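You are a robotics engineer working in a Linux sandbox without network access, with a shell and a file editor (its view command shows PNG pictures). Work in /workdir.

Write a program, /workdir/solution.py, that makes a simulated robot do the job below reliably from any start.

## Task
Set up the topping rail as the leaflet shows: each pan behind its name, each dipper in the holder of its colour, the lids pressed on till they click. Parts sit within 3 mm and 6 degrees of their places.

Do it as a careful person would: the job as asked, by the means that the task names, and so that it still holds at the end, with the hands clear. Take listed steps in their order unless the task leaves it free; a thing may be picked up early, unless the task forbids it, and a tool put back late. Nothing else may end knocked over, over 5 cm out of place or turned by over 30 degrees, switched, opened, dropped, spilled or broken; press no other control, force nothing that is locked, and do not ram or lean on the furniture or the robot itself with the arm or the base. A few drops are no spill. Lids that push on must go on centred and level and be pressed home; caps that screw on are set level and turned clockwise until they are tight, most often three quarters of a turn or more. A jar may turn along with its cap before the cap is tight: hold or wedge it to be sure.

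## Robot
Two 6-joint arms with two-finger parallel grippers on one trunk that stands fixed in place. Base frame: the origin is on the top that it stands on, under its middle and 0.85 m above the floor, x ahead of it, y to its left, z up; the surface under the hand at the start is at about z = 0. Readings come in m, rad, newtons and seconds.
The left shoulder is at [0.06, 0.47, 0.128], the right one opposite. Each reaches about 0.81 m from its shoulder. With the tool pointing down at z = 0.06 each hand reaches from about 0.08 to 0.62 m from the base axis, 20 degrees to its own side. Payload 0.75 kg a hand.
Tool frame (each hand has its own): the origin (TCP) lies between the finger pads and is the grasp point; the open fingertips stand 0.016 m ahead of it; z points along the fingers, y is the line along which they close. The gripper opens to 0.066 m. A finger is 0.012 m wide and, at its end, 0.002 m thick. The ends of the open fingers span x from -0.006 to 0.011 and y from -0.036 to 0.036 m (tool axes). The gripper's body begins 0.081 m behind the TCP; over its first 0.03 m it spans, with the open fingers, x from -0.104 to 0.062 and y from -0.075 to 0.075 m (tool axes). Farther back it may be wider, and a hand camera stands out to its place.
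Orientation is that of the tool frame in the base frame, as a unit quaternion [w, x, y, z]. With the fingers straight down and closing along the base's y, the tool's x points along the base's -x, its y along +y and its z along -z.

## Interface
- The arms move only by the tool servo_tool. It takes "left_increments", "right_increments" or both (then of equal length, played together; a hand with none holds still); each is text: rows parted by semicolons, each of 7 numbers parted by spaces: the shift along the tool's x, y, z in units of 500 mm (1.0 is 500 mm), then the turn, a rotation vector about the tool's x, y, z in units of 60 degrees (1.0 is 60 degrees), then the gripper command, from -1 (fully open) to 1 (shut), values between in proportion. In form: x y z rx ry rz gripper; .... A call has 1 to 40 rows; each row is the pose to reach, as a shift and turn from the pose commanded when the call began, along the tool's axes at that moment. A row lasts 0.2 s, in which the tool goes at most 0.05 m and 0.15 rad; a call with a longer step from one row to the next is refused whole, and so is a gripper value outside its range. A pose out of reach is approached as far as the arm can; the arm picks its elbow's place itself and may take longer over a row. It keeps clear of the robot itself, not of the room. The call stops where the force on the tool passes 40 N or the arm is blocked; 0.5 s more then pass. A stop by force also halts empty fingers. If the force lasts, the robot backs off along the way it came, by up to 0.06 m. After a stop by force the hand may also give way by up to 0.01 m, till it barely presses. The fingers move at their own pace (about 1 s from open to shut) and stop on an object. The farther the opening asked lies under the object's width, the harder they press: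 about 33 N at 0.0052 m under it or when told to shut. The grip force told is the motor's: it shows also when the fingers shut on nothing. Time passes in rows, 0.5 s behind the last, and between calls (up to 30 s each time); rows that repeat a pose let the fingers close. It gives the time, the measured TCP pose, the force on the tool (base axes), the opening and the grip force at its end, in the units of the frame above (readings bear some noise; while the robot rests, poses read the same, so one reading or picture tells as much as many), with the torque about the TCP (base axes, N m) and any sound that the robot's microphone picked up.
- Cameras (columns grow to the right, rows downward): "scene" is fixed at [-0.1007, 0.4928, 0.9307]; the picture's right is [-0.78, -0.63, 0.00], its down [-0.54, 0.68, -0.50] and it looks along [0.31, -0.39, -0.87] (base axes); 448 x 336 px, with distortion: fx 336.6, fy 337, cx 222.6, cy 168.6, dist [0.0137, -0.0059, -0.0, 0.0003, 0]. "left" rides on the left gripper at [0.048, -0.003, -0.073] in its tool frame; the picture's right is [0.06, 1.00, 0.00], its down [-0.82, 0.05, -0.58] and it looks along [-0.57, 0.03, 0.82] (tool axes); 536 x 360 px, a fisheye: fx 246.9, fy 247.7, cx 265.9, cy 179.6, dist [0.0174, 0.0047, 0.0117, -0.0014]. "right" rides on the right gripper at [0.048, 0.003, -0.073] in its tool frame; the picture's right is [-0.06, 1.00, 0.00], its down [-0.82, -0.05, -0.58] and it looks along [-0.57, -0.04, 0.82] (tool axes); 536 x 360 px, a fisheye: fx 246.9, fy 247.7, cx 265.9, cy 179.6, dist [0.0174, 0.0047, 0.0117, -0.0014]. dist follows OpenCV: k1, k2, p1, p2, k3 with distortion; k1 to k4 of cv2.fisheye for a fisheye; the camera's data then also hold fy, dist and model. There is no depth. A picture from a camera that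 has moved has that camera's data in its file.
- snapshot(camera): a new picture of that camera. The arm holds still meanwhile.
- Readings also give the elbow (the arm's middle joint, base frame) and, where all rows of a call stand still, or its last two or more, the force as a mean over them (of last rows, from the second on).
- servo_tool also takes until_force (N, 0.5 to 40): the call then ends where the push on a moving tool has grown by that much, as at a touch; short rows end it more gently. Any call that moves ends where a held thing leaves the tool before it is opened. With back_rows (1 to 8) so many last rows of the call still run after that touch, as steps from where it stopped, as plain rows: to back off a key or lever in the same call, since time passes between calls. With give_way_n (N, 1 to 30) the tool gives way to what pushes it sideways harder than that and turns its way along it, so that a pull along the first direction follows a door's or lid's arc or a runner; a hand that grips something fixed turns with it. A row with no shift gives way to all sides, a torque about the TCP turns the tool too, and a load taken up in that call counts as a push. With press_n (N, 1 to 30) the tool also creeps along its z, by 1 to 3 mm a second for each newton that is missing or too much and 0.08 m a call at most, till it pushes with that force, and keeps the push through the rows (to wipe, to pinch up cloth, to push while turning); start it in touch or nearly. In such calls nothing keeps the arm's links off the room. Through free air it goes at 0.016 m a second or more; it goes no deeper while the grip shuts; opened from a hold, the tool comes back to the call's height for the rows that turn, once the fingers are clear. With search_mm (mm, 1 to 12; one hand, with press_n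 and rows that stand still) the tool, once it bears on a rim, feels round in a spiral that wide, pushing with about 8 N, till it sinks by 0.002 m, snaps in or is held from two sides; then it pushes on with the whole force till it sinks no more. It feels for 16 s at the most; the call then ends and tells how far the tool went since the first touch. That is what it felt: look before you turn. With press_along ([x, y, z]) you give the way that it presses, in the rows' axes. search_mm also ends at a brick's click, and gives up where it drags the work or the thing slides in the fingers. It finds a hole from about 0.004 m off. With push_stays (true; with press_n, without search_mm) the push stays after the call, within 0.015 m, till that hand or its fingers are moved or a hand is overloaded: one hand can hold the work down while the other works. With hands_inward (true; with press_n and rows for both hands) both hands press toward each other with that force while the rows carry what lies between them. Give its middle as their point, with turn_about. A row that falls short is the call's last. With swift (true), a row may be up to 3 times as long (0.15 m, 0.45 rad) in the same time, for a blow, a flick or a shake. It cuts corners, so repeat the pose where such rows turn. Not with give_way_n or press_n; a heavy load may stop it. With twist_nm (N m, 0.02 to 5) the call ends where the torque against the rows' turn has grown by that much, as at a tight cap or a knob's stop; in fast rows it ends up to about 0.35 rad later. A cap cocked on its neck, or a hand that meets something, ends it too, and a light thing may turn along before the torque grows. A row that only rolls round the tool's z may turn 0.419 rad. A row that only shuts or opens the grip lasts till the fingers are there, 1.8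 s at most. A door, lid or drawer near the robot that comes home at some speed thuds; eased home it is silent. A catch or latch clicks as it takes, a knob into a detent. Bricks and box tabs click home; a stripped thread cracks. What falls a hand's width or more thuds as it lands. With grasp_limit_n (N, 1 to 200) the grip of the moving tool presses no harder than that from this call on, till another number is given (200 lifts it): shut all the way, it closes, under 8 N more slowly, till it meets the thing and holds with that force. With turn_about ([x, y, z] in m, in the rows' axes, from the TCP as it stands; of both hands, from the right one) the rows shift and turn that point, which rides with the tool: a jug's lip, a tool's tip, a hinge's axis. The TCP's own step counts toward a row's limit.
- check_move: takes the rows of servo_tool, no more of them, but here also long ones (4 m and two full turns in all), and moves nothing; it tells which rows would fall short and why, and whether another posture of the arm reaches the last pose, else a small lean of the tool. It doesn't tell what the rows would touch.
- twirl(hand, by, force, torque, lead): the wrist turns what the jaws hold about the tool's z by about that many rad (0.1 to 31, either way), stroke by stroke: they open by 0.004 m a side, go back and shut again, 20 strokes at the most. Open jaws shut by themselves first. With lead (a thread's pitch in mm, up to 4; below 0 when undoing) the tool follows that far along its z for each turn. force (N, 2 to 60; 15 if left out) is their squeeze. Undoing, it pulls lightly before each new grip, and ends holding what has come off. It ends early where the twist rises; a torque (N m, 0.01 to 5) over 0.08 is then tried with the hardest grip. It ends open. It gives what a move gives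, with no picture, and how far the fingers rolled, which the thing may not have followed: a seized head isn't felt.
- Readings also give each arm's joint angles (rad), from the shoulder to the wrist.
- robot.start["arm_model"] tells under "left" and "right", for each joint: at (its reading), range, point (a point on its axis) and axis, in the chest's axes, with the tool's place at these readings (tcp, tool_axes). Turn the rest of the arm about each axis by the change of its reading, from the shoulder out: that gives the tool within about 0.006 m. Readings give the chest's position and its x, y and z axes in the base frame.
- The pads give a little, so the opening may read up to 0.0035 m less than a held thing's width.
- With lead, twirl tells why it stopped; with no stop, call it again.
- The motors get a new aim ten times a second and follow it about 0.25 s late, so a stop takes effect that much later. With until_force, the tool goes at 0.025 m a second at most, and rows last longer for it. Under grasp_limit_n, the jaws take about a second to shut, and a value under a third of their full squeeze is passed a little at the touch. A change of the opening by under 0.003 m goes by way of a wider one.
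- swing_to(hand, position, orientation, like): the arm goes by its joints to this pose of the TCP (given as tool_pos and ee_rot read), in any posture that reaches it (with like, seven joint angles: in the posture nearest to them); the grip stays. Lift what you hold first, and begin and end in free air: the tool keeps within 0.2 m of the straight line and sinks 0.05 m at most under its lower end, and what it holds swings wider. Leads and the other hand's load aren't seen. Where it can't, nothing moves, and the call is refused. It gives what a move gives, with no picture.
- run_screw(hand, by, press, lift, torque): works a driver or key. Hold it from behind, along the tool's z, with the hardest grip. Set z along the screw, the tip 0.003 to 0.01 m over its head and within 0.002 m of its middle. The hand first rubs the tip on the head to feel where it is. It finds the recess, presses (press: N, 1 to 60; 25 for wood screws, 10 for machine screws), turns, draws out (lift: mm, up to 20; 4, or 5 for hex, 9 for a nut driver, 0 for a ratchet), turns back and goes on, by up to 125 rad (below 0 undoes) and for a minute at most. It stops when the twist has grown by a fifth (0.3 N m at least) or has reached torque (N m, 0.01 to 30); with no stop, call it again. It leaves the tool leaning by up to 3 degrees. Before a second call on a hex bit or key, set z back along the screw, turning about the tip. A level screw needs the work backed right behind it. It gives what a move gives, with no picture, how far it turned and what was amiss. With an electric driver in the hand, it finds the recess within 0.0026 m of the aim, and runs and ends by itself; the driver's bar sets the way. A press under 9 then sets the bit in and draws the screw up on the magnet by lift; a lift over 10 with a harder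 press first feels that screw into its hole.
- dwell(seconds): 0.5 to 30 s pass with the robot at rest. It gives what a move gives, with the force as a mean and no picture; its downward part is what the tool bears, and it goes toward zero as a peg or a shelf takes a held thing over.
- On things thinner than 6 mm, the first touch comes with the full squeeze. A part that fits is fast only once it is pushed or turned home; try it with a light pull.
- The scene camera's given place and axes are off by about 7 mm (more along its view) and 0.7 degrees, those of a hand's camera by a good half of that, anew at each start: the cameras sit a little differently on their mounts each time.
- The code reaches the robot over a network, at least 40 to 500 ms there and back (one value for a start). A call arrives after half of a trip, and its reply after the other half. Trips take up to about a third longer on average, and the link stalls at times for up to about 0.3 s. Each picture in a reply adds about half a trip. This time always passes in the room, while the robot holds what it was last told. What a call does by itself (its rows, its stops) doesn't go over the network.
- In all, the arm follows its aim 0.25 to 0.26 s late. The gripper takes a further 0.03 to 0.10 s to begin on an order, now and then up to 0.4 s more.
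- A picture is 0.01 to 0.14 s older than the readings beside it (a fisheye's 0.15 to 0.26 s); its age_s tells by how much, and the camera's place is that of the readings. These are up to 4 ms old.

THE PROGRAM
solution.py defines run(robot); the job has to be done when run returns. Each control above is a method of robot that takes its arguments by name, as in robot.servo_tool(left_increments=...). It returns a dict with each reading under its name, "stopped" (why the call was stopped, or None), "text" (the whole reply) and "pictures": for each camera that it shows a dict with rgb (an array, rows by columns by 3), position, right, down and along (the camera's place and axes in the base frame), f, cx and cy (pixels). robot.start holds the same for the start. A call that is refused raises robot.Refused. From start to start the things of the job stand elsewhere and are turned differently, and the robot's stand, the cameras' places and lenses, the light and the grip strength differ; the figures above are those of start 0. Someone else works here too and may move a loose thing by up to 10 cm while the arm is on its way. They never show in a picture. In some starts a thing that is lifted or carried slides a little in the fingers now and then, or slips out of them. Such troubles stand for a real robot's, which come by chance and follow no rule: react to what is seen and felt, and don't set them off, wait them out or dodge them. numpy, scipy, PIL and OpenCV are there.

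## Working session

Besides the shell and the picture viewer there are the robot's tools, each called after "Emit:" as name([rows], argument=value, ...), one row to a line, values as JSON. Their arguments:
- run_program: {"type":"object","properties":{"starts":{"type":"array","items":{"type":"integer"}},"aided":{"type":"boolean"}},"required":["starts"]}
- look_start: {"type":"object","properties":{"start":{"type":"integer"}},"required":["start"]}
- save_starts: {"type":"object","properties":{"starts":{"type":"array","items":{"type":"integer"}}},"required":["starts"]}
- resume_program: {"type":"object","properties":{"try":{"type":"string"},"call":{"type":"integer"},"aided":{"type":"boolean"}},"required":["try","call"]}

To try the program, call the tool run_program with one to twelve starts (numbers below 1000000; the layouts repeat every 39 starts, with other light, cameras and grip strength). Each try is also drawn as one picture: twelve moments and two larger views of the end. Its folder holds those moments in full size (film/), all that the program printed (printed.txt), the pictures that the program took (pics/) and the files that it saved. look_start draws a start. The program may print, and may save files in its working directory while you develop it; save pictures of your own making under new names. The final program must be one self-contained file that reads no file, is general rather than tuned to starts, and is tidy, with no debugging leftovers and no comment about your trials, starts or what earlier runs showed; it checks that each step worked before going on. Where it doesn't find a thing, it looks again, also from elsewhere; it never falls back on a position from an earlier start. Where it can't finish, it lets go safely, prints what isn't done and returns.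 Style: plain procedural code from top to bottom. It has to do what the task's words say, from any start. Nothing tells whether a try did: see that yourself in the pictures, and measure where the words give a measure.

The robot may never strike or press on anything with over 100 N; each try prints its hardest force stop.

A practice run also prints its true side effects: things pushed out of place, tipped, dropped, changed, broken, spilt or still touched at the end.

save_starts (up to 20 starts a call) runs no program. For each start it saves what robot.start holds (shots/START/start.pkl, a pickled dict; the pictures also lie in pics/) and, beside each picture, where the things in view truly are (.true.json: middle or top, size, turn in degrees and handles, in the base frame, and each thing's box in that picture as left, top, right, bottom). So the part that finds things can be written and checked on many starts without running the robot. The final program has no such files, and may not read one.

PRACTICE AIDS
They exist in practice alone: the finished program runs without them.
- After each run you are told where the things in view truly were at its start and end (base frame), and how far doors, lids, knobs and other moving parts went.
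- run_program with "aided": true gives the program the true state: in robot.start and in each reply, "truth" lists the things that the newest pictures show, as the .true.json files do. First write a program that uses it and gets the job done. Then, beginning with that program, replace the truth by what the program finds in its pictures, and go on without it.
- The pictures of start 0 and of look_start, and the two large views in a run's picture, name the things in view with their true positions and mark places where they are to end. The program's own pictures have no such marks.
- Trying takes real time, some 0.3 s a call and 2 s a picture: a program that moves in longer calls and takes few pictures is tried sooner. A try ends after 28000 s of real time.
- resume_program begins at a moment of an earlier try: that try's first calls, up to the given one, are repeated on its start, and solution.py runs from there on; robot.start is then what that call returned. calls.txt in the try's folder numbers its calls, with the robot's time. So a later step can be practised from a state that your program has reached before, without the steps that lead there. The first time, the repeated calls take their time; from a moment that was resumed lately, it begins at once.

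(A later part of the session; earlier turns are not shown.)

```bash
cd /workdir; cat src/f_move.py
```

```text
# ---------------------------------------------------------------- room for the hand

HAND_BODY = np.vstack([shell(*part) for part in (box(0.032, 0.076, -0.108, -0.078, 0.002), box(0.028, 0.03, -0.15, -0.11, -0.01),
                                                 box(0.032, 0.024, -0.135, -0.083, -0.073),
                                                 box(0.014, 0.012, -0.097, -0.069, 0.048))])
PARKED = {hand: pose((0.27, 0.47 * SIDE[hand], 0.27), pointing(0)) for hand in HANDS}
COUNTER = (pose(), *box(2, 2, -1, 0))


def column(x, y, radius, top):
    return [(flat(x, y, 0, yaw), *box(radius, 0.414 * radius, 0, top)) for yaw in np.arange(4) * np.pi / 4]


# The robot's own mast and feet.
BODY = (column(0, 0, 0.046, 0.06) + [(pose(), *box(0.14, 0.03, 0, 1.0, -0.112))]
        + [part for hand in HANDS for size in ((0.1, 0.02), (0.06, 0.15)) for part in column(*SHOULDER[hand][:2], *size)])


def stacked(solids):
    """Boxes as arrays of axes, middles and half sizes."""
    return (np.array([T[:3, :3] for T, _, _ in solids]), np.array([carry(T, (a + b) / 2) for T, a, b in solids]),
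            np.array([(b - a) / 2 for _, a, b in solids]))


def distances(points, boxes):
    """Each point's distance from the nearest box (below zero inside); far boxes count as 0.07 m away."""
    axes, middles, halves = boxes
    low, high = points.min(0), points.max(0)
    reach = (np.abs(axes) @ halves[..., None])[..., 0] + (high - low) / 2 + 0.07
    near = (np.abs(middles - (low + high) / 2) < reach).all(1)
    beyond = np.abs((points - middles[near, None]) @ axes[near]) - halves[near, None]
    return (np.linalg.norm(np.maximum(beyond, 0), axis=2) + np.minimum(beyond.max(2), 0)).min(0, initial=0.07)


def obstacles(job, hand, but=None):
    """Everything but one thing that this hand must keep off, with the other arm parked."""
    solids = [COUNTER, (pose(), *box(0.22, 0.085, 0.13, 0.7, 0.16, -0.47 * SIDE[hand]))] + BODY
    solids += [(thing["pose"], *part) for thing in job["things"] if thing is not but for part in thing["shape"]["solid"]]
    return stacked(solids)


def finger_room(T, opening, boxes):
    return distances(carry(T, np.vstack([finger_points(opening, side) for side in (-1, 1)])), boxes).min()


def foot_room(hand, T, opening):
    """How far the fingers are from the room about the arm's foot that the robot keeps them out of."""
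    points = carry(T, np.vstack([finger_points(opening, side) for side in (-1, 1)]))
    return np.linalg.norm(points[points[:, 2] < 0.095, :2] - SHOULDER[hand][:2], axis=1).min(initial=1) - 0.111


def arm_room(job, hand, T, boxes):
    """Clearance of the hand's body, the wrist and the forearm."""
    elbow = elbow_and_tool(hand, motor_joints(hand, T, job["errors"][hand]))[0]
    wrist = carry(T, [0, 0, -WRIST_TO_TCP])
    links = np.vstack([carry(T, [0, 0, -0.17]), np.linspace(wrist, elbow, 9)[:7]])
    return min(distances(carry(T, HAND_BODY), boxes).min(), distances(links, boxes).min() - 0.033)


def strain(job, hand, T, spare=0.0):
    """How awkward a pose is for the arm: 0 when easy, infinite when the joints haven't so much to spare."""
    joints = motor_joints(hand, T, job["errors"][hand])
    slack = min(np.minimum(joints - JOINT_LOW, JOINT_HIGH - joints).min() - 0.03, (joints[2] - 0.4) / 2, joints[4] - 0.2)
    return np.inf if slack < spare else 4 * max(0.0, 1 - joints[2]) ** 2 + max(0.0, 0.7 - joints[4])


# ---------------------------------------------------------------- ways

def polar(job, hand, T):
    """A pose as bearing and distance from the shoulder, height, roll (the wrist's way round) and lean."""
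    x, y = T[:2, 3] - SHOULDER[hand][:2]
    M, bearing = T[:3, :3] @ pointing(0), np.arctan2(y, x)
    wrist = SIDE[hand] * motor_joints(hand, T, job["errors"][hand])[5]
    roll = wrist + (yaw_of(M) - bearing - wrist + np.pi) % (2 * np.pi) - np.pi
    return np.r_[bearing, np.hypot(x, y), T[2, 3], roll, Rotation.from_matrix(spin(2, -yaw_of(M)) @ M).as_rotvec()[:2]]


def from_polar(hand, p):
    place = np.r_[SHOULDER[hand][:2] + p[1] * np.array([np.cos(p[0]), np.sin(p[0])]), p[2]]
    return pose(place, spin(2, p[0] + p[3]) @ Rotation.from_rotvec([p[4], p[5], 0]).as_matrix() @ pointing(0))


def way_through(hand, stops, stride=0.03):
    way = []
    for a, b in zip(stops, stops[1:]):
        d = b - a
        rows = max(np.linalg.norm([d[0] * max(a[1], b[1]), d[1], d[2]]) / stride,
                   np.linalg.norm([d[0] + d[3], d[4], d[5]]) / 0.125, abs(d[3]) / 0.15)
        way += [from_polar(hand, p) for p in np.linspace(a, b, int(np.ceil(rows)) + 1)[1:]]
    return way or [from_polar(hand, stops[-1])]


def detours(ends, hang):
    """Stops to try between two polar poses: straight up and over, then none, then others drawn at random."""
    for height, radius in product((0.108, 0.135, 0.16, 0.19), (1.0, 0.5, 0.44)):
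        yield [np.r_[p[0], min(p[1], radius), max(p[2], height + hang), p[3:]] for p in ends]
    yield []
    random = np.random.default_rng(0)
    for _ in range(300):
        height, radius, stops = random.uniform(0.1, 0.2) + hang, random.uniform(0.35, 0.7), []
        for p in ends:
            aside = p + random.normal(0, 1, 6) * [0.03, 0.015, 0, 0.05, 0.05, 0.05]
            aside[2] += random.uniform(0, 0.8) * max(0.0, height - p[2])
            stops.append([aside, np.r_[aside[0], min(aside[1], radius), max(p[2], height), aside[3:]]])
        yield stops[0] + stops[1][::-1]


def find_way(job, hand, start, goal, boxes, opening, load=None):
    """Poses from start to goal that keep clear, with the load's points (tool frame) too; None if there are none."""
    def room(T):
        gaps = [arm_room(job, hand, T, boxes), finger_room(T, opening, boxes)]
        return min(gaps if load is None else gaps + [distances(carry(T, load), boxes).min()])

    def safety(T):
        wanted = min(0.018, *(there + 0.2 * np.linalg.norm(T[:3, 3] - end[:3, 3]) for end, there in rooms))
        return (room(T) - touching) / (wanted - touching) if strain(job, hand, T) < np.inf else 0.0

    rooms = [(T, room(T)) for T in (start, goal)]
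    touching = min(0.0, *(there - 0.002 for _, there in rooms))
    ends = [polar(job, hand, T) for T in (start, goal)]
    hang = FINGERTIP + 0.025 if load is None else max(FINGERTIP, *(T[2, 3] - carry(T, load)[:, 2].min() for T in (start, goal)))
    best, best_way = 0.3, None
    for stops in detours(ends, hang):
        way, least = way_through(hand, ends[:1] + stops + ends[1:]), 0.9
        for T in way:
            least = min(least, safety(T))
            if least <= best:
                break
        if least > best:
            best, best_way = least, way
        if best == 0.9:
            break
    note("way", hand, len(stops), best) if best < 0.9 else None #dbg
    return best_way


# ---------------------------------------------------------------- moving
# The joints sag and stick. So each is aimed beyond its goal: by its sag, by its friction in the direction in which
# it last went (its heading), and by a trim that is learnt anew at each place of work.

LOADS = {"pack": 0.7, "bar": 0.4, "pan": 1.0, "lid": 0.2, "dipper": 0.25}
HOP, LEAST_HOP = 0.024, np.array([6, 22, 20, 9, 15, 8]) * 1e-3
EASING = (1, 1, 0.7, 0.45, 0.26, 0.12, 0.035, 0, 0)


class Trouble(Exception):
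    """A step that didn't work."""


def call(job, control, **arguments):
    try:
        reply = getattr(job["robot"], control)(**arguments)
    except job["robot"].Refused as refusal:
        raise Trouble(f"the robot refused: {refusal}") from None
    job["reading"].update(reply)
    job["heard"] += str(reply.get("heard", ""))
    note("heard", job["robot"].count, reply["heard"]) if "heard" in reply else None #dbg
    return reply


def read_pose(job, hand):
    w, x, y, z = job["reading"][hand + "_ee_rot"]
    return pose(job["reading"][hand + "_tool_pos"], Rotation.from_quat([x, y, z, w]).as_matrix())


def read_joints(job, hand):
    return joints_at(hand, nudged(read_pose(job, hand), job["offset"][hand]))


def read_opening(job, hand):
    return job["reading"][hand + "_grip_width"]


def tool_now(job, hand):
    return true_tool(hand, read_joints(job, hand), job["errors"][hand])


def start_afresh(job, hand):
    """Takes the arm's readings as what it was last told."""
    job["aim"][hand], job["goal"][hand] = read_pose(job, hand), tool_now(job, hand)
    job["joints"][hand], job["heading"][hand] = read_joints(job, hand), np.zeros(6)


def rows_text(job, hand, poses, opening):
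    """The rows for servo_tool or check_move; their turns run on smoothly, also past half a turn."""
    grip, rows, last = np.clip(1 - 2 * opening / WIDEST, -1, 1), [], np.zeros(3)
    for T in poses:
        shift, turn = gap(inverse(job["aim"][hand]) @ T, pose()).reshape(2, 3)
        last = min((turn, turn - 2 * np.pi * unit(turn)), key=lambda other: np.linalg.norm(other - last))
        rows.append(" ".join(f"{v:.5f}" for v in (*shift / 0.5, *np.degrees(last) / 60, grip)))
    return {hand + "_increments": ";".join(rows)}


def in_reach(job, hand, way, opening):
    """Asks the robot whether the hand can go this way from where it is."""
    rows = rows_text(job, hand, [tool_at(hand, motor_joints(hand, T, job["errors"][hand])) for T in way], opening)
    text = call(job, "check_move", **rows)["text"]
    note("REACH", len(way), text[:12], text[text.find("("):][:100]) if "short" in text else None #dbg
    return "short" not in text


def play(job, hand, aims):
    """Sends the motors through these poses."""
    rows, last = [], job["aim"][hand]
    for aim in aims:
        step = gap(aim, last)
        count = int(max(np.linalg.norm(step[:3]) / 0.048, np.linalg.norm(step[3:]) / 0.145)) + 1
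        rows += [nudged(last, step * (k + 1) / count) for k in range(count)]
        last = aim
    for first in range(0, len(rows), 20):
        reply = call(job, "servo_tool", **rows_text(job, hand, rows[first:first + 20], job["opening"][hand]))
        job["aim"][hand] = rows[first:first + 20][-1]
        if reply["stopped"] or "out of reach" in reply["text"]:
            note("STOP", job["robot"].count, hand, reply["stopped"], [line for line in reply["text"].splitlines() if "out of reach" in line]) #dbg
            start_afresh(job, hand)
            raise Trouble(f"the {hand} arm was stopped: {reply['stopped'] or 'out of reach'}")


def lead(job, hand, joints):
    load = LOADS[job["held"][hand]["kind"]] if job["held"][hand] else 0.0
    reach = np.linalg.norm((carry(tool_at(hand, joints), [0, 0, -0.12]) - SHOULDER[hand])[:2])
    sag = np.array([0, 0.01 - (0.035 + 0.018 * load) * reach, -0.002 - 0.008 * load, 0, 0, 0])
    friction = np.array([0.003, 0.004 + 0.014 * reach + 0.003 * load, 0.006 + 0.002 * load, 0.003, 0.004, 0.004])
    return sag + job["heading"][hand] * friction + job["trim"][hand]


def drive(job, hand, rows, goal):
    """Takes the joints through these rows of angles, which end with the tool at goal."""
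    aims = []
    for joints in rows:
        job["heading"][hand] = np.clip(job["heading"][hand] + (joints - job["joints"][hand]) / 0.0015, -1, 1)
        job["joints"][hand] = joints
        aims.append(tool_at(hand, joints + lead(job, hand, joints)))
    job["goal"][hand] = goal
    play(job, hand, aims)


def follow(job, hand, way):
    drive(job, hand, [motor_joints(hand, T, job["errors"][hand]) for T in way], way[-1])


def size_of(step):
    return max(np.linalg.norm(step[:3]), 0.12 * np.linalg.norm(step[3:]))


def eased(start, goal):
    """Poses on the straight line to goal, ever closer together."""
    step = gap(start, goal)
    count = int(np.sqrt(size_of(step) / 0.00045)) + 1
    return [nudged(goal, step * (k / count) ** 2) for k in range(count - 1, 0, -1)] + [goal, goal]


def slide(job, hand, goal):
    follow(job, hand, eased(job["goal"][hand], goal))


def miss_of(T, goal):
    """How far a pose is from goal, with less regard to its height."""
    step = gap(goal, T)
    return max(np.linalg.norm(step[:2]), 0.25 * abs(step[2]), 0.07 * np.linalg.norm(step[3:]))


def settle(job, hand, goal, within, tries=4):
    """Comes down onto goal, each time from the same side and with a better trim, until the tool is there."""
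    joints, above = (motor_joints(hand, T, job["errors"][hand]) for T in (goal, raised(goal, HOP)))
    hop = job["side"][hand] * np.maximum(job["side"][hand] * (above - joints), LEAST_HOP)
    for attempt in range(tries):
        step = gap(job["goal"][hand], raised(goal, HOP))
        count = int(size_of(step) / 0.017)
        way = [nudged(raised(goal, HOP), step * k / (count + 1)) for k in range(count, 0, -1)]
        rows = [motor_joints(hand, T, job["errors"][hand]) for T in way]
        drive(job, hand, rows + [joints + share * hop for share in EASING], goal)
        note("  settle", job["robot"].count, gap(goal, tool_now(job, hand)) * 1e3, (joints - read_joints(job, hand)) * 1e3) #dbg
        correction = np.clip(joints - read_joints(job, hand), -0.015, 0.015)
        if job["reading"][hand + "_force"][2] > 11 and gap(tool_now(job, hand), goal)[2] > 0.0035:
            raise Trouble(f"the {hand} hand bears on something")
        if miss_of(tool_now(job, hand), goal) < within:
            return
        job["trim"][hand] = np.clip(job["trim"][hand] + (0.6 if attempt else 0.9) * correction, -0.03, 0.03)
    if miss_of(tool_now(job, hand), goal) > 0.004:
        raise Trouble(f"the {hand} hand doesn't get to its goal")


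def set_opening(job, hand, opening):
    job["opening"][hand] = opening
    play(job, hand, [job["aim"][hand]] * 2)


def park(job, hand):
    if job["goal"][hand] is not PARKED[hand]:
        go(job, hand, PARKED[hand])


def go(job, hand, goal):
    """Takes a hand to a pose round whatever is in the way, after parking the other one."""
    if goal is not PARKED[hand]:
        park(job, OTHER[hand])
    held = job["held"][hand]
    load = carry(held["in_hand"], held["shape"]["hull"]) if held else None
    way = find_way(job, hand, job["goal"][hand], goal, obstacles(job, hand, held), read_opening(job, hand), load)
    if way is None:
        raise Trouble(f"no free way for the {hand} hand")
    joints, above = (motor_joints(hand, T, job["errors"][hand]) for T in (goal, raised(goal, 0.001)))
    job["side"][hand], job["trim"][hand] = np.where(above < joints, -1, 1), np.zeros(6)
    last = gap(([job["goal"][hand]] + way)[-2], goal)
    follow(job, hand, way[:-1] + [nudged(goal, share * last) for share in (0.4, 0.12)] + [goal, goal])
    note("  went", job["robot"].count, gap(goal, tool_now(job, hand)) * 1e3) if held else None #dbg


def rise(job, hand, height):
    """Lifts the hand straight up by height, or as far as it easily gets."""
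    lifts = [raised(job["goal"][hand], share * height) for share in (1, 0.8, 0.6, 0.4, 0.2)]
    slide(job, hand, next((T for T in lifts if strain(job, hand, T, 0.02) < np.inf), job["goal"][hand]))


def look(job, hand):
    picture = call(job, "snapshot", camera=hand)["pictures"][hand]
    view = make_view(picture, hand, read_opening(job, hand), job["errors"][hand])
    offset = gap(tool_at(hand, view["joints"]), read_pose(job, hand))
    job["offset"][hand] = 0.7 * job["offset"][hand] + 0.3 * offset
    view["call"] = job["robot"].count #dbg
    return view
```

```bash
cd /workdir; cat src/g_survey.py
```

```text
# ---------------------------------------------------------------- calibration on the rail

RAIL = SHAPES["rail", None]
SIGHTING_NOISE = np.diag([0.0003 ** 2] * 3 + [0.0012 ** 2] * 3)


def rail_by_rings(view):
    """The rail's pose in one view of an uncalibrated camera, found from its red and yellow holders."""
    ring, hole = circle(0, 0, 0.027, 0.0225), np.vstack([circle(0, 0, 0.027, r, n=8) for r in (0.008, 0.036)])
    red, yellow = (candidates([view], [(colour, ring, 1), (colour, hole, -1)], [], {}, 4, yaws=[0])
                   for colour in ("red", "yellow"))
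    fits = []
    for red_merit, at_red in red:
        for yellow_merit, at_yellow in yellow:
            x, y = (at_red - at_yellow)[:2, 3]
            if min(red_merit, yellow_merit) > 0.25 and abs(np.hypot(x, y) - 0.09) < 0.014:
                guess = flat(*at_yellow[:2, 3], 0, np.arctan2(y, x)) @ pose((0, -HOLDER_Y, 0))
                fits.append(fit([view], RAIL, guess, spread_of(0.004, 0.01, 3, 2.5)))
    return max(fits, key=lambda found: found[2], default=(None, None, 0.0))


def rail_slopes(hand, joints, errors, seen):
    """How the rail's pose as a camera sees it changes with all that is calibrated."""
    base, J = true_camera(hand, joints, errors) @ seen, np.zeros((6, 37))
    for k, step in enumerate(1e-5 * np.eye(17)):
        J[:, 17 * HANDS.index(hand) + k] = gap(true_camera(hand, joints, errors + step) @ seen, base) / 1e-5
    J[[0, 1, 5], [34, 35, 36]] = -1
    return base, J


def calibrate(job, rail, sightings):
    """Fits both arms' errors and the rail's pose to the sightings. Gives their covariance and each misfit."""
    stiffness = np.r_[ERROR_SIZES, ERROR_SIZES, 1, 1, 1] ** -2.0
    for _ in range(5):
        H, misfits = np.diag(stiffness), []
        pull = -stiffness * np.r_[job["errors"]["left"], job["errors"]["right"], 0, 0, 0]
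        for hand, joints, seen, information in sightings:
            there, J = rail_slopes(hand, joints, job["errors"][hand], seen)
            miss, W = gap(there, rail["pose"]), np.linalg.solve(np.eye(6) + information @ SIGHTING_NOISE, information)
            misfits.append(miss @ W @ miss)
            W = W / (1 + misfits[-1] / 20)
            H, pull = H + J.T @ W @ J, pull - J.T @ W @ miss
        step = np.linalg.solve(H, pull)
        job["errors"] = {hand: job["errors"][hand] + step[17 * k:17 * k + 17] for k, hand in enumerate(HANDS)}
        rail["pose"] = nudged(rail["pose"], np.r_[step[34:36], 0, 0, 0, step[36]])
    return np.linalg.inv(H), np.array(misfits)


def camera_at(place, axes):
    """The tool pose that has the camera at this place."""
    return pose(np.array(place) - axes @ [0.048, 0, -0.073], axes)


def viewpoints(job, hand, target, count, distances_away):
    """Safe poses of varied roll and lean from which the hand's camera sees a point."""
    random, boxes, found = job["random"], obstacles(job, hand), []
    for k in range(count):
        for attempt in range(400):
            roll = 2 * np.pi * (k + random.uniform(-0.02, 0.02) * attempt + 0.5) / count - np.pi
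            bearing = np.arctan2(*(target - SHOULDER[hand])[1::-1])
            axes = pointing(bearing + roll, random.uniform(-0.5, 0.3), random.uniform(-0.35, 0.35))
            sight = axes @ spin(1, -random.uniform(0.2, 0.4)) @ UP
            T = camera_at(target - (random.uniform(*distances_away) + 0.001 * max(0, attempt - 200)) * sight, axes)
            if (T[2, 3] > 0.165 and strain(job, hand, T, 0.1) < 0.4 and arm_room(job, hand, T, boxes) > 0.03
                    and overreach(job, T) == 0):
                found.append(T)
                break
    return found


def back_line(job):
    """Whatever isn't part of the job stands at the back of the counter, in line with the leaflet."""
    return min((thing["pose"][0, 3] - 0.03 for thing in job["things"] if thing["kind"] == "leaflet"), default=0.47)


def overreach(job, T):
    points = carry(T, HAND_BODY)
    return max(0.0, points[points[:, 2] < 0.36, 0].max(initial=0.0) - back_line(job))


def tour(job, hand, poses):
    """Views from as many of the poses as the hand can get to."""
    for T in poses:
        if strain(job, hand, T, 0.07) < np.inf:
            try:
                go(job, hand, T)
            except Trouble as trouble:
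                note("tour", trouble) #dbg
                continue
            yield look(job, hand)


def new_thing(kind, colour, T):
    return {"kind": kind, "colour": colour, "shape": SHAPES[kind, colour], "pose": T, "place": None}


def learn_arms(job):
    """Finds the rail and calibrates each arm on pictures of it. Gives the pictures."""
    views, sightings, rail, covariance = [], [], None, None
    job.update(things=[], errors=dict.fromkeys(HANDS, np.zeros(17)))
    for hand in HANDS:
        start_afresh(job, hand)
    for hand in HANDS:
        good = []
        for attempt in range(5):
            middle = carry(rail["pose"], [0, 0, 0.04]) if rail else np.array([0.32, -0.04 + 0.04 * attempt, 0.04])
            for view in tour(job, hand, viewpoints(job, hand, middle, 5, (0.22, 0.33))):
                views.append(view)
                share = 0.0
                if any(sighting[0] == hand for sighting in sightings):
                    J = rail_slopes(hand, view["joints"], job["errors"][hand], inverse(view["camera"]) @ rail["pose"])[1]
                    T, information, share = fit([view], RAIL, rail["pose"], 2 * J @ covariance @ J.T + 9 * SIGHTING_NOISE)
                if share < 0.6:
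                    T, information, share = rail_by_rings(view)
                note("cal", hand, view["call"], share) #dbg
                if share >= 0.6:
                    if rail is None:
                        rail = new_thing("rail", None, flat(*T[:2, 3], 0, yaw_of(T)))
                        job["things"].append(rail)
                    sightings.append((hand, view["joints"], inverse(view["camera"]) @ T, information))
                    covariance, misfits = calibrate(job, rail, sightings)
                    good = [misfit < 25 for sighting, misfit in zip(sightings, misfits) if sighting[0] == hand]
            if sum(good) >= 9:
                break
        if sum(good) < max(5, 0.7 * len(good)):
            raise Trouble(f"the {hand} camera didn't find the rail in one place")
    note("misfits", misfits, "rail", rail["pose"][:2, 3], np.degrees(yaw_of(rail["pose"])), job["errors"]["left"] * 1e3, job["errors"]["right"] * 1e3) #dbg
    job["rail"] = rail
    return [dict(view, camera=true_camera(view["hand"], view["joints"], job["errors"][view["hand"]])) for view in views]


# ---------------------------------------------------------------- the survey

# Where the camera goes (x, y, z) and the hand's yaw and lean in degrees.
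SURVEY = {"left": [(0.27, 0.10, 0.35, 0, -15), (0.37, 0.12, 0.30, 20, 0), (0.36, 0.30, 0.34, 0, -15),
                   (0.25, 0.40, 0.34, 0, -15), (0.17, 0.25, 0.33, -60, -25), (0.10, 0.24, 0.33, -130, -20),
                   (0.17, 0.06, 0.33, -160, -20), (0.33, 0.09, 0.30, -110, -15)],
          "right": [(0.27, -0.11, 0.35, 0, -15), (0.38, -0.13, 0.30, -20, 0), (0.47, -0.32, 0.33, 0, -10),
                    (0.40, -0.56, 0.33, 0, -15), (0.28, -0.52, 0.33, -20, -20), (0.28, -0.32, 0.33, 30, -20),
                    (0.12, -0.28, 0.33, 130, -20), (0.14, -0.10, 0.33, 160, -20), (0.33, -0.13, 0.30, 110, -15)]}
WANTED = {("leaflet", None): 1, **{("pan", colour): 1 for colour in SLOT_X}, ("pack", None): 2, ("lid", None): 3,
          **{("dipper", colour): 1 for colour in SLOT_X}, ("bar", None): 2}


def survey_poses(hand, shift=0.0):
    return [camera_at((x - shift, y, z), pointing(np.radians(yaw) + 10 * shift, np.radians(lean)))
            for x, y, z, yaw, lean in SURVEY[hand]]


def screens(job, but=None):
    """The opaque boxes of all things but one."""
    return [solid for thing in job["things"] if thing is not but for solid in solids_of(thing["shape"], thing["pose"])]


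def best_views(views, shape, T, others, count=5):
    def worth(view):
        away = np.linalg.norm(view["camera"][:3, 3] - T[:3, 3])
        return len(visible_edges(view, shape, T, others)[0]) / away ** 2 if away < 0.6 else 0

    return sorted(views, key=worth)[-count:]


def cap_sign(views, T, others):
    """How plainly the views show a cap at the end of an ice pack to which T's x points; below zero for none."""
    x, y = np.meshgrid(np.arange(0.055, 0.0615, 0.001), np.linspace(-0.018, 0.018, 37))
    points, flanks, signs = carry(T, np.stack([x, y, np.full_like(x, 0.012)], -1)), np.abs(y[:, 0]) > 0.0095, []
    for view in views:
        eye, pixels = view["camera"][:3, 3], to_pixels(view, view["camera"], points)
        sight = carry(inverse(T), eye) - [0.055, 0, 0.012]
        if (np.linalg.norm(sight) < 0.42 and unit(sight)[0] > -0.15 and abs(unit(sight)[1]) < 0.6
                and look_up(view["clear"], pixels).min() > 0.99 and not shadowed(eye, points[::6, 3], others).any()):
            tone = look_up(softened(view["rgb"]), pixels).reshape(len(y), -1)
            slope, mean = np.polyfit(y[flanks, 0], tone[flanks], 1)
            rest = (tone - y[:, :1] * slope - mean) ** 2
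            signs.append(np.sqrt(rest[np.abs(y[:, 0]) < 0.0075].mean()) / (np.sqrt(rest[flanks].mean()) + 0.5))
    return np.log(np.median(signs or [3.0]) / 3 + 0.01)


def is_new(job, kind, colour, T):
    """Whether such a thing is still missing, and no known thing lies just there."""
    return (kind, colour) in missing(job) and all(np.linalg.norm((thing["pose"] - T)[:3, 3]) > 0.02 for thing in job["things"])


def refined(job, views, kind, colour, T):
    """A thing's pose near T and its share of matched edges: in all views together, and in the median view."""
    shape, others = SHAPES[kind, colour], [(P, low - 0.002, high + 0.002) for P, low, high in screens(job)]
    spread = spread_of(0.003, 0.002, 3 if kind == "pack" or job["disturbed"] else 0.5, 6 if kind in ("dipper", "leaflet") else 3)
    views = best_views(views, shape, T, others)
    T, _, share = fit(views, shape, T, spread, others)
    return T, share, np.median([snap_to_edges([view], shape, T, T, spread / 100, others, (1.0,))[2] for view in views])


def search(job, views, level):
    """Adds the missing things that the views plainly show at this level. Gives the doubtful finds, the best first."""
    maps, doubtful = {}, []
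    for kind, colour in dict.fromkeys(missing(job)):
        shape, found = SHAPES[kind, colour], []
        taken = [(thing["pose"], *part) for thing in job["things"] for part in thing["shape"]["opaque"]]
        if level < 0.01:
            taken += [(thing["pose"], low - 0.02 * UP, high + 0.02 * UP) for thing in job["things"]
                      for low, high in thing["shape"]["solid"] if not (job["disturbed"] and thing is job["rail"])]
        taken = stacked(BODY + taken)
        postures = [(shape["marks"], pose())] + shape.get("fallen", []) * job["disturbed"]
        guesses = [(merit, T @ posture) for marks, posture in postures
                   for merit, T in candidates(views, marks, solids_of(RAIL, job["rail"]["pose"]), maps, 25, level=level)]
        for merit, T in sorted(guesses, key=lambda entry: -entry[0]):
            if (merit < 0.5 or len(found) > 7 or distances(carry(T, shape["core"]), taken).min() < -0.004
                    or level > 0.01 and not is_on_rail(job, {"pose": T})):
                continue
            T, share, median = refined(job, views, kind, colour, T)
            note("  cand", kind, colour, T[:3, 3] * 1e3, round(np.degrees(yaw_of(T))), "%.2f %.2f %.2f" % (merit, share, median), "%.1f" % (1e3 * distances(carry(T, shape["core"]), taken).min())) #dbg
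            if distances(carry(T, shape["core"]), taken).min() > 0.001:
                found.append((merit + share + 0.35 * (kind == "leaflet"), median, T))
        for score, median, T in sorted(found, key=lambda entry: -entry[0]):
            if score > 1.65 and is_new(job, kind, colour, T):
                note("found", kind, colour, T[:3, 3] * 1e3, round(np.degrees(yaw_of(T))), "tilt %.1f" % np.degrees(tilt_of(T)), "%.2f" % score) #dbg
                job["things"].append(new_thing(kind, colour, T))
            elif score > 1.2:
                doubtful.append((score + 2 * median, kind, colour, T))
    return [entry[1:] for entry in sorted(doubtful, key=lambda entry: -entry[0]) if is_new(job, *entry[1:])]


def search_closely(job, views, level):
    """Takes what the views show plainly, and of the doubtful finds those that closer views bear out."""
    for kind, colour, T in search(job, views, level)[:2 + len(missing(job))]:
        if is_new(job, kind, colour, T):
            closer = look_at(job, hands_for(T[:3, 3])[0], T[:3, 3], 4, (0.23, 0.29))
            views += closer
            T, _, median = refined(job, views, kind, colour, T)
            note("closer", kind, colour, T[:3, 3] * 1e3, "%.2f" % median, len(closer), closer and "%.2f" % refined(job, closer, kind, colour, T)[2]) #dbg
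            if closer and median > 0.7 and refined(job, closer, kind, colour, T)[2] > 0.55:
                note("found", kind, colour, T[:3, 3] * 1e3, round(np.degrees(yaw_of(T))), "tilt %.1f" % np.degrees(tilt_of(T)), "%.2f" % median) #dbg
                job["things"].append(new_thing(kind, colour, T))


def missing(job):
    known = [(thing["kind"], thing["colour"]) for thing in job["things"]]
    return [name for name, count in WANTED.items() for _ in range(count - known.count(name))]


def hands_for(point):
    return sorted(HANDS, key=lambda hand: np.linalg.norm(point - SHOULDER[hand]))


def look_at(job, hand, point, count, distances_away):
    return list(tour(job, hand, viewpoints(job, hand, point, count, distances_away)))


def find_caps(job, views):
    """Turns each loose ice pack's frame so that its x points to the cap; looks closer where that isn't plain."""
    for pack in (thing for thing in job["things"] if thing["kind"] == "pack" and not thing["place"]):
        for attempt in range(3):
            ends, point = (pack["pose"], pack["pose"] @ flat(0, 0, 0, np.pi)), pack["pose"][:3, 3]
            signs = [cap_sign(views, T, screens(job, pack)) for T in ends]
            note("cap", np.array(signs)) #dbg
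            pack["pose"] = ends[np.argmax(signs)]
            if max(signs) > 0.3 and np.ptp(signs) > 0.8:
                break
            views = views + look_at(job, hands_for(point)[attempt == 1], point, 3, (0.23, 0.28))


def search_rail(job, views):
    """Finds the rail anew after it was shifted. Tells whether the views show it."""
    rail, fits = job["rail"], []
    yaws = np.degrees(yaw_of(rail["pose"])) + np.arange(-30, 31, 1.5)
    others = [solid for thing in job["things"] if thing is not rail and not is_on_rail(job, thing)
              for solid in solids_of(thing["shape"], thing["pose"])]
    for _, T in candidates(views, RAIL["marks"], [], {}, 3, yaws, 0.0):
        fits.append(fit(best_views(views, RAIL, T, others), RAIL, T, spread_of(0.004, 0.0007, 0.15, 1.5), others))
    T, _, share = max(fits, key=lambda found: found[2])
    note("search rail", [round(f[2], 2) for f in fits], gap(T, rail["pose"]) * 1e3) #dbg
    if share > 0.56:
        move_rail(job, T)
    return share > 0.56


def on_rail(job, T):
    return inverse(job["rail"]["pose"]) @ T


def is_on_rail(job, thing):
    x, y = on_rail(job, thing["pose"])[:2, 3]
    return abs(x) < 0.14 and abs(y) < 0.088 and not any(thing is held for held in job["held"].values())


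def move_rail(job, T):
    for thing, seat in [(thing, on_rail(job, thing["pose"])) for thing in job["things"] if is_on_rail(job, thing)]:
        thing["pose"] = T if thing is job["rail"] else T @ seat
```

```bash
cd /workdir; cat src/h_plan.py src/j_run.py
```

```text
# ---------------------------------------------------------------- planning
# For each kind: where it may be gripped (point, yaw, width) and how far past that point the fingertips go; the fingers'
# leans and banks (degrees); how much wider they are before and after (a pan is held from inside, so narrower); the
# turns that leave it the same; where it waits over its place (in the rail's axes); how high over it it is lined up,
# and how closely; and from what height it may be let go, as its seat then guides it.

ACROSS_X, ACROSS_Y = (np.pi / 2, -np.pi / 2), (0.0, np.pi)
HANDLING = {
    "pack": {"grips": [((x, 0, 0.01), yaw, 0.0536) for x in (-0.035, 0.035) for yaw in ACROSS_Y], "depth": 0.0,
             "leans": range(-32, 33, 8), "banks": (0, 7, 13), "open": 0.012, "loose": 0.005, "turns": (0.0,),
             "wait": (0, 0, 0.098), "near": 0.002, "within": 0.0008, "drop": 0.005},
    "bar": {"grips": [((0, y, 0.004), yaw, 0.014) for y in (-0.04, -0.024, -0.012, 0, 0.012, 0.024, 0.04) for yaw in ACROSS_X],
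            "depth": 0.0, "leans": range(-36, 37, 12), "banks": (0, 10, 15, 20, 26, 33), "open": 0.011, "loose": 0.01,
            "turns": ACROSS_Y, "wait": (0, 0, 0.036), "near": 0.019, "within": 0.0005, "drop": 0.009},
    "pan": {"grips": [((0, 0, FLANGE), yaw, 0.051) for yaw in ACROSS_X], "depth": 0.0135,
            "leans": range(-30, 31, 10), "banks": (0,), "open": -0.013, "loose": -0.013, "turns": ACROSS_Y,
            "wait": (0, 0, 0.072), "near": 0.012, "within": 0.0007, "drop": 0.005},
    "lid": {"grips": [((0, 0, 0.012), yaw, 0.0128) for yaw in ACROSS_X] + [((0, 0, 0.012), yaw, 0.0386) for yaw in ACROSS_Y],
            "depth": 0.0, "leans": range(-36, 37, 12), "banks": (0, 8, 16), "open": 0.018, "loose": 0.012,
            "turns": ACROSS_Y, "wait": (0, 0, 0.05), "near": 0.013, "within": 0.0007},
    "dipper": {"grips": [((0, GRIP_Y, 0.104), yaw, 0.0152) for yaw in ACROSS_X]
               + [((0, GRIP_Y, 0.104), yaw, 0.01) for yaw in ACROSS_Y], "depth": 0.012,
               "leans": (-20, -10, 0, 15, 30, 45, 60), "banks": (0,), "open": 0.018, "loose": 0.014, "turns": (0.0,),
               "wait": (0, -0.012, 0.032), "near": 0.016, "within": 0.0007, "drop": 0.01,
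               "fallen": [(((0, GRIP_Y - 0.0102, 0.094), np.pi / 2, 0.0152), lean) for lean in (47, 62)]}}
LOOK_HEIGHT, TRAY = 0.055, 0.006


def both_ways(degrees):
    return np.radians(sorted({sign * angle for angle in degrees for sign in (-1, 1)}, key=abs))


def grips_of(job, kind):
    """The ways to hold a thing: the hand, the tool's pose in the thing's frame, the width gripped and a cost."""
    rules = HANDLING[kind]
    ways = [*product(rules["grips"], rules["leans"]), *rules.get("fallen", [])]
    for ((point, yaw, width), degrees), hand in product(ways, HANDS):
        lean = np.radians(degrees)
        tool = pose(point + 0.006 * abs(np.sin(lean)) * UP, pointing(yaw, lean)) @ pose((-0.0025, 0, rules["depth"] - FINGERTIP))
        name, ahead = (kind, hand, point, yaw, lean), point[0] * np.cos(yaw) + point[1] * np.sin(yaw)
        cost = (3 if lean > 0 else 1.5) * lean ** 2 + job["failures"].get(name, 0)
        cost += {"bar": 600 * (ahead + 0.005) ** 2, "pack": 0.5 * (ahead < 0)}.get(kind, 0)
        yield {"name": name, "hand": hand, "tool": tool, "width": width, "cost": cost,
               "open": min(WIDEST, width + rules["open"]), "loose": width + rules["loose"]}


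def banked(grip, bank):
    """The tool's pose for taking a thing with the fingers tipped sideways; it turns to suit them as they shut."""
    tips = pose((0, 0, FINGERTIP - 0.005))
    lift = max(0.0, (grip["open"] / 2 + 0.002) * abs(np.sin(bank)) - (0.008 if grip["name"][0] == "pack" else 0.002))
    return raised(grip["tool"] @ tips @ pose(turn=spin(0, bank)) @ inverse(tips), lift)


def release_pose(kind, seat, tool, opening, boxes):
    """The tool's pose for letting a thing go. An ice pack is too deep for the fingers: its far end is set down first."""
    if kind != "pack":
        return seat @ tool
    away = np.array([-np.sign(carry(tool, [0, 0, FINGERTIP])[0]), 0, 0])
    edge, recoil = away * 0.0505 + 0.004 * UP, 0.0006 if tool[:3, 0] @ away > 0 else 0.0024
    for angle in np.radians(np.arange(0, 26, 0.5)):
        turn = Rotation.from_rotvec(angle * np.cross(UP, away)).as_matrix()
        T = seat @ pose(edge + recoil * away, turn) @ pose(-edge) @ tool
        if finger_room(T, opening, boxes) > 0.001:
            break
    return T


def waiting_pose(job, kind, T):
    return pose(T[:3, 3] + job["rail"]["pose"][:3, :3] @ HANDLING[kind]["wait"], T[:3, :3])


def awkwardness(job, hand, low, high, opening, boxes, least, spare=0.1):
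    """The cost of working between two poses; infinite where the fingers have less room than least."""
    cost, arm, fingers = max(strain(job, hand, T, spare) for T in (low, high)), 1.0, 1.0
    for share in (0, 0.3, 0.6, 1) if cost < np.inf else ():
        T = nudged(low, share * gap(high, low))
        arm, fingers = min(arm, arm_room(job, hand, T, boxes)), min(fingers, finger_room(T, opening, boxes))
        if arm < 0.002 + least or fingers < least:
            return np.inf
    return cost + 60 * max(0.0, 0.018 - arm) + 150 * max(0.0, least + 0.003 - fingers) + 10 * overreach(job, low)


def cost_at(job, grip, T, boxes):
    """The cost of taking a thing or setting it down with the tool at T."""
    hand, opening = grip["hand"], grip["open"]
    cost = awkwardness(job, hand, T, raised(T, LOOK_HEIGHT), opening, boxes[hand], 0.0015)
    return cost if cost == np.inf else cost + 250 * max(0.0, 0.012 - foot_room(hand, T, opening))


def takings(job, thing, grips):
    """For each grip, the cost of taking the thing with it, and the best bank for that."""
    kind, boxes, found = thing["kind"], {hand: obstacles(job, hand, thing) for hand in HANDS}, []
    for grip in grips:
        best = (np.inf, 0.0)
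        for bank in both_ways(HANDLING[kind]["banks"]):
            cost = abs(bank) + 7 * bank ** 2
            if cost < best[0]:
                best = min(best, (cost + cost_at(job, grip, thing["pose"] @ banked(grip, bank), boxes), bank))
        found.append(best)
    return np.array(found).T


def costs_on_rail(job, kind, place, grips, but):
    """For each grip (rows) and each turn of the thing (columns), the cost of setting it into a place."""
    boxes, turns = {hand: obstacles(job, hand, but) for hand in HANDS}, HANDLING[kind]["turns"]
    costs = np.full((len(grips), len(turns)), np.inf)
    for (i, grip), (j, turn) in product(enumerate(grips), enumerate(turns)):
        hand, opening = grip["hand"], grip["loose"]
        seat = job["rail"]["pose"] @ place @ flat(0, 0, 0, turn)
        if kind == "pack" or strain(job, hand, seat @ grip["tool"]) < np.inf:
            T = release_pose(kind, seat, grip["tool"], opening, boxes[hand])
            costs[i, j] = (awkwardness(job, hand, T, waiting_pose(job, kind, T), opening, boxes[hand], 0.0009)
                           + 20 * (T - seat @ grip["tool"])[2, 3] + grip["cost"])
    return costs


def free_spots(job, thing):
    """Some level, free poses for a thing on the counter or on a tray, those nearest to both shoulders first."""
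    hull, found = thing["shape"]["hull"], []
    boxes = stacked(BODY + [(other["pose"], *part) for other in job["things"] if other is not thing
                            for part in other["shape"]["solid"]])
    foot = hull[hull[:, 2] == 0]
    foot = foot + 0.014 * unit(foot)
    places = product(np.arange(0.11, back_line(job) - 0.04, 0.025), np.arange(-0.45, 0.46, 0.03))
    for (x, y), yaw in product(sorted(places, key=lambda place: np.hypot(place[0] - 0.06, 0.47 + abs(place[1]))),
                               np.radians(np.arange(0, 360, 30))):
        cells = np.round((carry(flat(x, y, 0, yaw), foot)[:, :2] - [MAP_X[0], MAP_Y[0]]) / CELL).astype(int)
        green = job["trays"][tuple(cells.T + MARGIN)]
        T = flat(x, y, TRAY * green[0], yaw)
        if np.all(green == green[0]) and distances(carry(T, hull), boxes).min() > 0.022:
            found.append(T)
    return [found[k] for k in np.unique((np.linspace(0, 1, 260) ** 2 * (len(found) - 1)).astype(int))] if found else []


def relays(job, thing, grips, taking, setting):
    """Ways to bring a thing to a spot from which it can be taken on to its place: cost, grip's number and spot."""
    boxes = {hand: obstacles(job, hand, thing) for hand in HANDS}
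    taking = taking + [grip["cost"] for grip in grips]
    first, last = ([k for k in np.argsort(costs)[:10] if costs[k] < np.inf] for costs in (taking, setting))
    best = dict.fromkeys(first, (np.inf, None))
    for spot in free_spots(job, thing) if first and last else ():
        fetch = np.inf
        for k in last:
            if setting[k] < fetch:
                fetch = min(fetch, setting[k] + cost_at(job, grips[k], spot @ grips[k]["tool"], boxes))
        for k in first:
            if taking[k] + fetch < best[k][0]:
                cost = taking[k] + fetch + cost_at(job, grips[k], spot @ grips[k]["tool"], boxes)
                best[k] = min(best[k], (cost, spot), key=lambda entry: entry[0])
    return [(cost, k, spot) for k, (cost, spot) in best.items() if cost < np.inf]


def moves(job, things, places):
    """Moves for like things, the best first: thing, grip, bank, and a place on the rail or else a spot beside it."""
    things = [thing for thing in things if is_on_rail(job, thing)][:1] or things
    kind, only = things[0]["kind"], things[0] if len(things) == 1 else None
    grips = list(grips_of(job, kind))
    taking, banks = np.array([takings(job, thing, grips) for thing in things]).swapaxes(0, 1)
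    setting = np.array([costs_on_rail(job, kind, place["pose"], grips, only) for place in places])
    direct = taking[:, None, :, None] + setting[None]
    best = direct.min((2, 3))
    foreign = [[thing["colour"] != place["colour"] for place in places] for thing in things]
    pairs = zip(*linear_sum_assignment(np.minimum(best, 6) + 100 * np.array(foreign)))
    note("plan", kind, best.ravel()) #dbg
    for i, j in sorted(pairs, key=lambda pair: min(best[pair], 6 + taking[pair[0]].min(), 20)):
        options = [(cost, k, places[j], places[j]["pose"] @ flat(0, 0, 0, HANDLING[kind]["turns"][turn]))
                   for (k, turn), cost in np.ndenumerate(direct[i, j]) if cost < np.inf]
        options = sorted(options, key=lambda option: option[0])[:10]
        while options and options[0][0] < 2.5:
            _, k, place, T = options.pop(0)
            yield things[i], grips[k], banks[i, k], place, T
        options += [(cost + 0.8, k, None, spot) for cost, k, spot in relays(job, things[i], grips, taking[i], setting[j].min(1))]
        note("relay", np.array([option[0] for option in options]), [option[2] is None for option in options].count(True)) #dbg
        for _, k, place, T in sorted(options, key=lambda option: option[0]):
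            yield things[i], grips[k], banks[i, k], place, T


def plan_move(job, things, places):
    """The best move for which there are free ways, within the arm's reach, to the thing and on with it."""
    for thing, grip, bank, place, T in moves(job, things, places):
        kind, hand, tool = thing["kind"], grip["hand"], grip["tool"]
        boxes, first, last = obstacles(job, hand, thing), thing["pose"] @ banked(grip, bank), T @ tool
        start, goal = raised(first, LOOK_HEIGHT), raised(last, LOOK_HEIGHT)
        if place:
            last = release_pose(kind, job["rail"]["pose"] @ T, tool, grip["loose"], boxes)
            goal = waiting_pose(job, kind, last)
        park(job, OTHER[hand])
        there = find_way(job, hand, job["goal"][hand], start, obstacles(job, hand), grip["open"])
        onward = there and find_way(job, hand, start, goal, boxes, grip["width"], carry(inverse(tool), thing["shape"]["hull"]))
        if onward and in_reach(job, hand, there[::1 + len(there) // 16] + [start, raised(first, -0.006), start]
                               + onward[::1 + len(onward) // 16] + [goal, raised(last, -0.006)], grip["open"]):
            return thing, grip, bank, place, T
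    for thing in things:
        forget(job, thing)
    raise Trouble(f"no hand can bring the {things[0]['kind']} to its place")


# ---------------------------------------------------------------- the job

PLACES = {"pack": [(None, flat(s * PACK_X, WELL_Y, FLOOR)) for s in (-1, 1)],
          "bar": [(None, flat(s * POCKET_X, WELL_Y, POCKET_FLOOR)) for s in (-1, 1)],
          "pan": [(colour, flat(x, WELL_Y, PAN_SEAT)) for colour, x in SLOT_X.items()],
          "lid": [(None, flat(x, WELL_Y, PAN_SEAT + LID_SEAT)) for x in SLOT_X.values()],
          "dipper": [(colour, flat(x, HOLDER_Y, LEDGE)) for colour, x in SLOT_X.items()]}


def new_job(robot):
    job = {"robot": robot, "reading": dict(robot.start), "heard": "", "random": np.random.default_rng(0),
           "things": [], "lost": [], "rail": None, "failures": {}, "unchecked": None, "disturbed": False,
           "held": dict.fromkeys(HANDS), "opening": dict.fromkeys(HANDS, WIDEST),
           "errors": dict.fromkeys(HANDS, np.zeros(17)),
           "places": [{"kind": kind, "colour": colour, "pose": T, "done": False, "tries": 0}
                      for kind in PLACES for colour, T in PLACES[kind]]}
    for name in ("offset", "trim", "side", "heading", "joints", "aim", "goal"):
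        job[name] = dict.fromkeys(HANDS, np.zeros(6))
    return job


def search_everywhere(job, views):
    """Searches the counter; once something was lost, the rail too."""
    for level in (0.003, 0.022, 0.035, 0.071, 0.085) if job["disturbed"] else (0.003,):
        if missing(job):
            search_closely(job, views, level)


def take_stock(job, views):
    """Looks over the whole counter, from other places again while something is missing."""
    for shift in (0.0, 0.04, -0.03):
        for hand in HANDS[::-1]:
            views += tour(job, hand, survey_poses(hand, shift))
        search_rail(job, views[-8:])
        search_everywhere(job, views)
        if not missing(job):
            break
    job["trays"] = map_of(views, "green", TRAY, screens(job))[0] > 75
    find_caps(job, views)


def get_ready(job):
    """Calibrates the arms and finds all things; starts anew if that goes wrong. Tells whether it worked."""
    for _ in range(3):
        try:
            take_stock(job, learn_arms(job))
            return True
        except Trouble as trouble:
            print(f"Trying again, as {trouble}.")
    return False


def find_again(job):
    """Looks round the places where things were lost; if that fails, over the whole counter."""
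    views, lost, job["disturbed"] = [], job["lost"], True
    for turn, thing in product((0, 1), lost):
        point = np.r_[thing["pose"][:2, 3], 0.03]
        views += look_at(job, hands_for(point)[turn], point, 4, (0.25, 0.35))
        if views and (all(other is not job["rail"] for other in lost) or search_rail(job, views)):
            search_everywhere(job, views)
            if not missing(job):
                find_caps(job, views)
                break
    else:
        job["things"] = [thing for thing in job["things"] if is_on_rail(job, thing) or thing["kind"] == "leaflet"]
        take_stock(job, views)
    job["lost"] = []


def seat_for(job, kind, T):
    """Where a part is aimed at: packs and pans a little apart from each other, a lid where its pan is."""
    if kind in ("pack", "pan"):
        return pose((0.009 * T[0, 3], 0, 0)) @ T
    if kind == "lid":
        pans = [on_rail(job, thing["pose"]) for thing in job["things"] if thing["kind"] == "pan"]
        pan = min(pans, key=lambda other: np.linalg.norm((other - T)[:3, 3]))
        return flat(*pan[:2, 3], T[2, 3], yaw_of(T) + (yaw_of(pan) - yaw_of(T) + np.pi / 2) % np.pi - np.pi / 2)
    return T


def sits_right(job, thing):
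    """Whether a thing is well within the tolerance of its seat; after some tries, the tolerance itself will do."""
    step, margin = gap(on_rail(job, thing["pose"]), thing["seat"]), 0.75 if thing["place"]["tries"] < 3 else 1.0
    return np.linalg.norm(step[:3]) < 0.003 * margin and np.linalg.norm(step[3:]) < np.radians(6) * margin


def check_places(job, hand, newest):
    """Inspects the part just set in and the others of its kind, twice if in doubt. What is amiss is set in again."""
    views = views_of_rail(job, hand, newest["seat"])
    placed = [thing for thing in job["things"] if thing["kind"] == newest["kind"] and thing["place"]]
    for thing in [thing for thing in placed if not (inspect(job, thing, views) and sits_right(job, thing))]:
        note("DOUBT", thing["kind"]) #dbg
        if not inspect(job, thing, views_of_rail(job, hands_for(thing["pose"][:3, 3])[0], thing["seat"])):
            forget(job, thing)
        elif not sits_right(job, thing) and thing["kind"] != "lid":
            note("MISPLACED", thing["kind"]) #dbg
            unplace(thing)


def occupy(job, hand, place, thing, seat):
    """Notes that a thing is in its place and has yet to be inspected."""
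    thing.update(place=place, seat=seat)
    place.update(done=True, tries=place["tries"] + 1)
    job["unchecked"] = (hand, thing)


def move_one(job, things, places):
    """Brings one of the things to its place, or nearer to it."""
    for thing, place in product(things, places):
        step = gap(on_rail(job, thing["pose"]), place["pose"])
        if thing["kind"] == "pack" and np.linalg.norm(step[:2]) < 0.06 and step[2] < 0.005:
            seat = place["pose"] @ flat(0, 0, 0, np.pi * (abs(step[5]) > np.pi / 2))
            return occupy(job, drag(job, thing, seat), place, thing, seat)
    thing, grip, bank, place, T = plan_move(job, things, places)
    hand = grip["hand"]
    note("MOVE", thing["kind"], hand, "call", job["robot"].count, thing["pose"][:3, 3] * 1e3, "to", T[:3, 3] * 1e3, "tool", grip["tool"][:3, 3] * 1e3, grip["tool"][:3, 2], "bank", round(np.degrees(bank))) #dbg
    job["failures"][grip["name"]] = job["failures"].get(grip["name"], 0) + 0.6
    take(job, thing, grip, bank)
    if place is None:
        set_down(job, hand, T)
    else:
        set_in(job, hand, seat_for(job, thing["kind"], T))
        occupy(job, hand, place, thing, T)
        let_go(job, hand)
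    job["failures"][grip["name"]] -= 0.6


def free_hands(job):
    """After a step that failed: puts back what a hand still holds, and gets the hands clear."""
    for hand in HANDS:
        thing = job["held"][hand]
        if is_holding(job, hand):
            rise(job, hand, np.clip(RIM + 0.03 - (job["goal"][hand] @ thing["in_hand"])[2, 3], 0.0, 0.1))
            home, thing["home"] = thing["home"], job["rail"]["pose"]
            set_down(job, hand, flat(*home[:3, 3], yaw_of(home)) if tilt_of(home) < 0.1 else thing["home"])
        elif thing:
            thing["pose"], job["held"][hand] = tool_now(job, hand) @ thing["in_hand"], None
            forget(job, thing)
        if job["goal"][hand][2, 3] < 0.16:
            set_opening(job, hand, job["opening"][hand])
            rise(job, hand, 0.17 - job["goal"][hand][2, 3])


def do_step(job, kind):
    """Sets in all parts of one kind. Tells whether that worked."""
    failed, patience = False, 12
    for _ in range(50):
        places = [place for place in job["places"] if place["kind"] == kind and not place["done"]]
        things = [thing for thing in job["things"] if thing["kind"] == kind and not thing["place"]]
        try:
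            if failed:
                free_hands(job)
            elif job["lost"] or len(things) < len(places):
                find_again(job)
                if any(name[0] == kind for name in missing(job)):
                    patience -= 3
                    raise Trouble(f"a {kind} isn't to be seen")
            elif job["unchecked"]:
                check_places(job, *job["unchecked"])
                job["unchecked"] = None
            elif places:
                move_one(job, things, places)
            else:
                return True
            failed = False
        except Trouble as trouble:
            note("TROUBLE", job["robot"].count, trouble) #dbg
            checkpoint(job, "trouble") #dbg
            failed, patience = True, patience - 1 - 2 * ("no hand can" in str(trouble))
            if patience <= 0:
                print(f"Giving up, as {trouble}.")
                break
            print(f"Trying again, as {trouble}.")
    return False


def finish(job, hand):
    """Leaves a hand empty and parked."""
    try:
        free_hands(job)
    except Trouble:
        if is_holding(job, hand):
            set_down_below(job, hand)
    park(job, hand)


def run(robot):
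    job = new_job(robot)
    if get_ready(job):
        for kind in PLACES:
            if not do_step(job, kind):
                break
    for hand in sorted(HANDS, key=lambda hand: job["goal"][hand] is PARKED[hand]):
        try:
            finish(job, hand)
        except Trouble as trouble:
            print(f"The {hand} hand isn't parked, as {trouble}.")
    undone = [" ".join(filter(None, (place["colour"], place["kind"]))) for place in job["places"] if not place["done"]]
    print("Not in place: " + ", ".join(undone) + "." if undone else "The rail is set up.")
```

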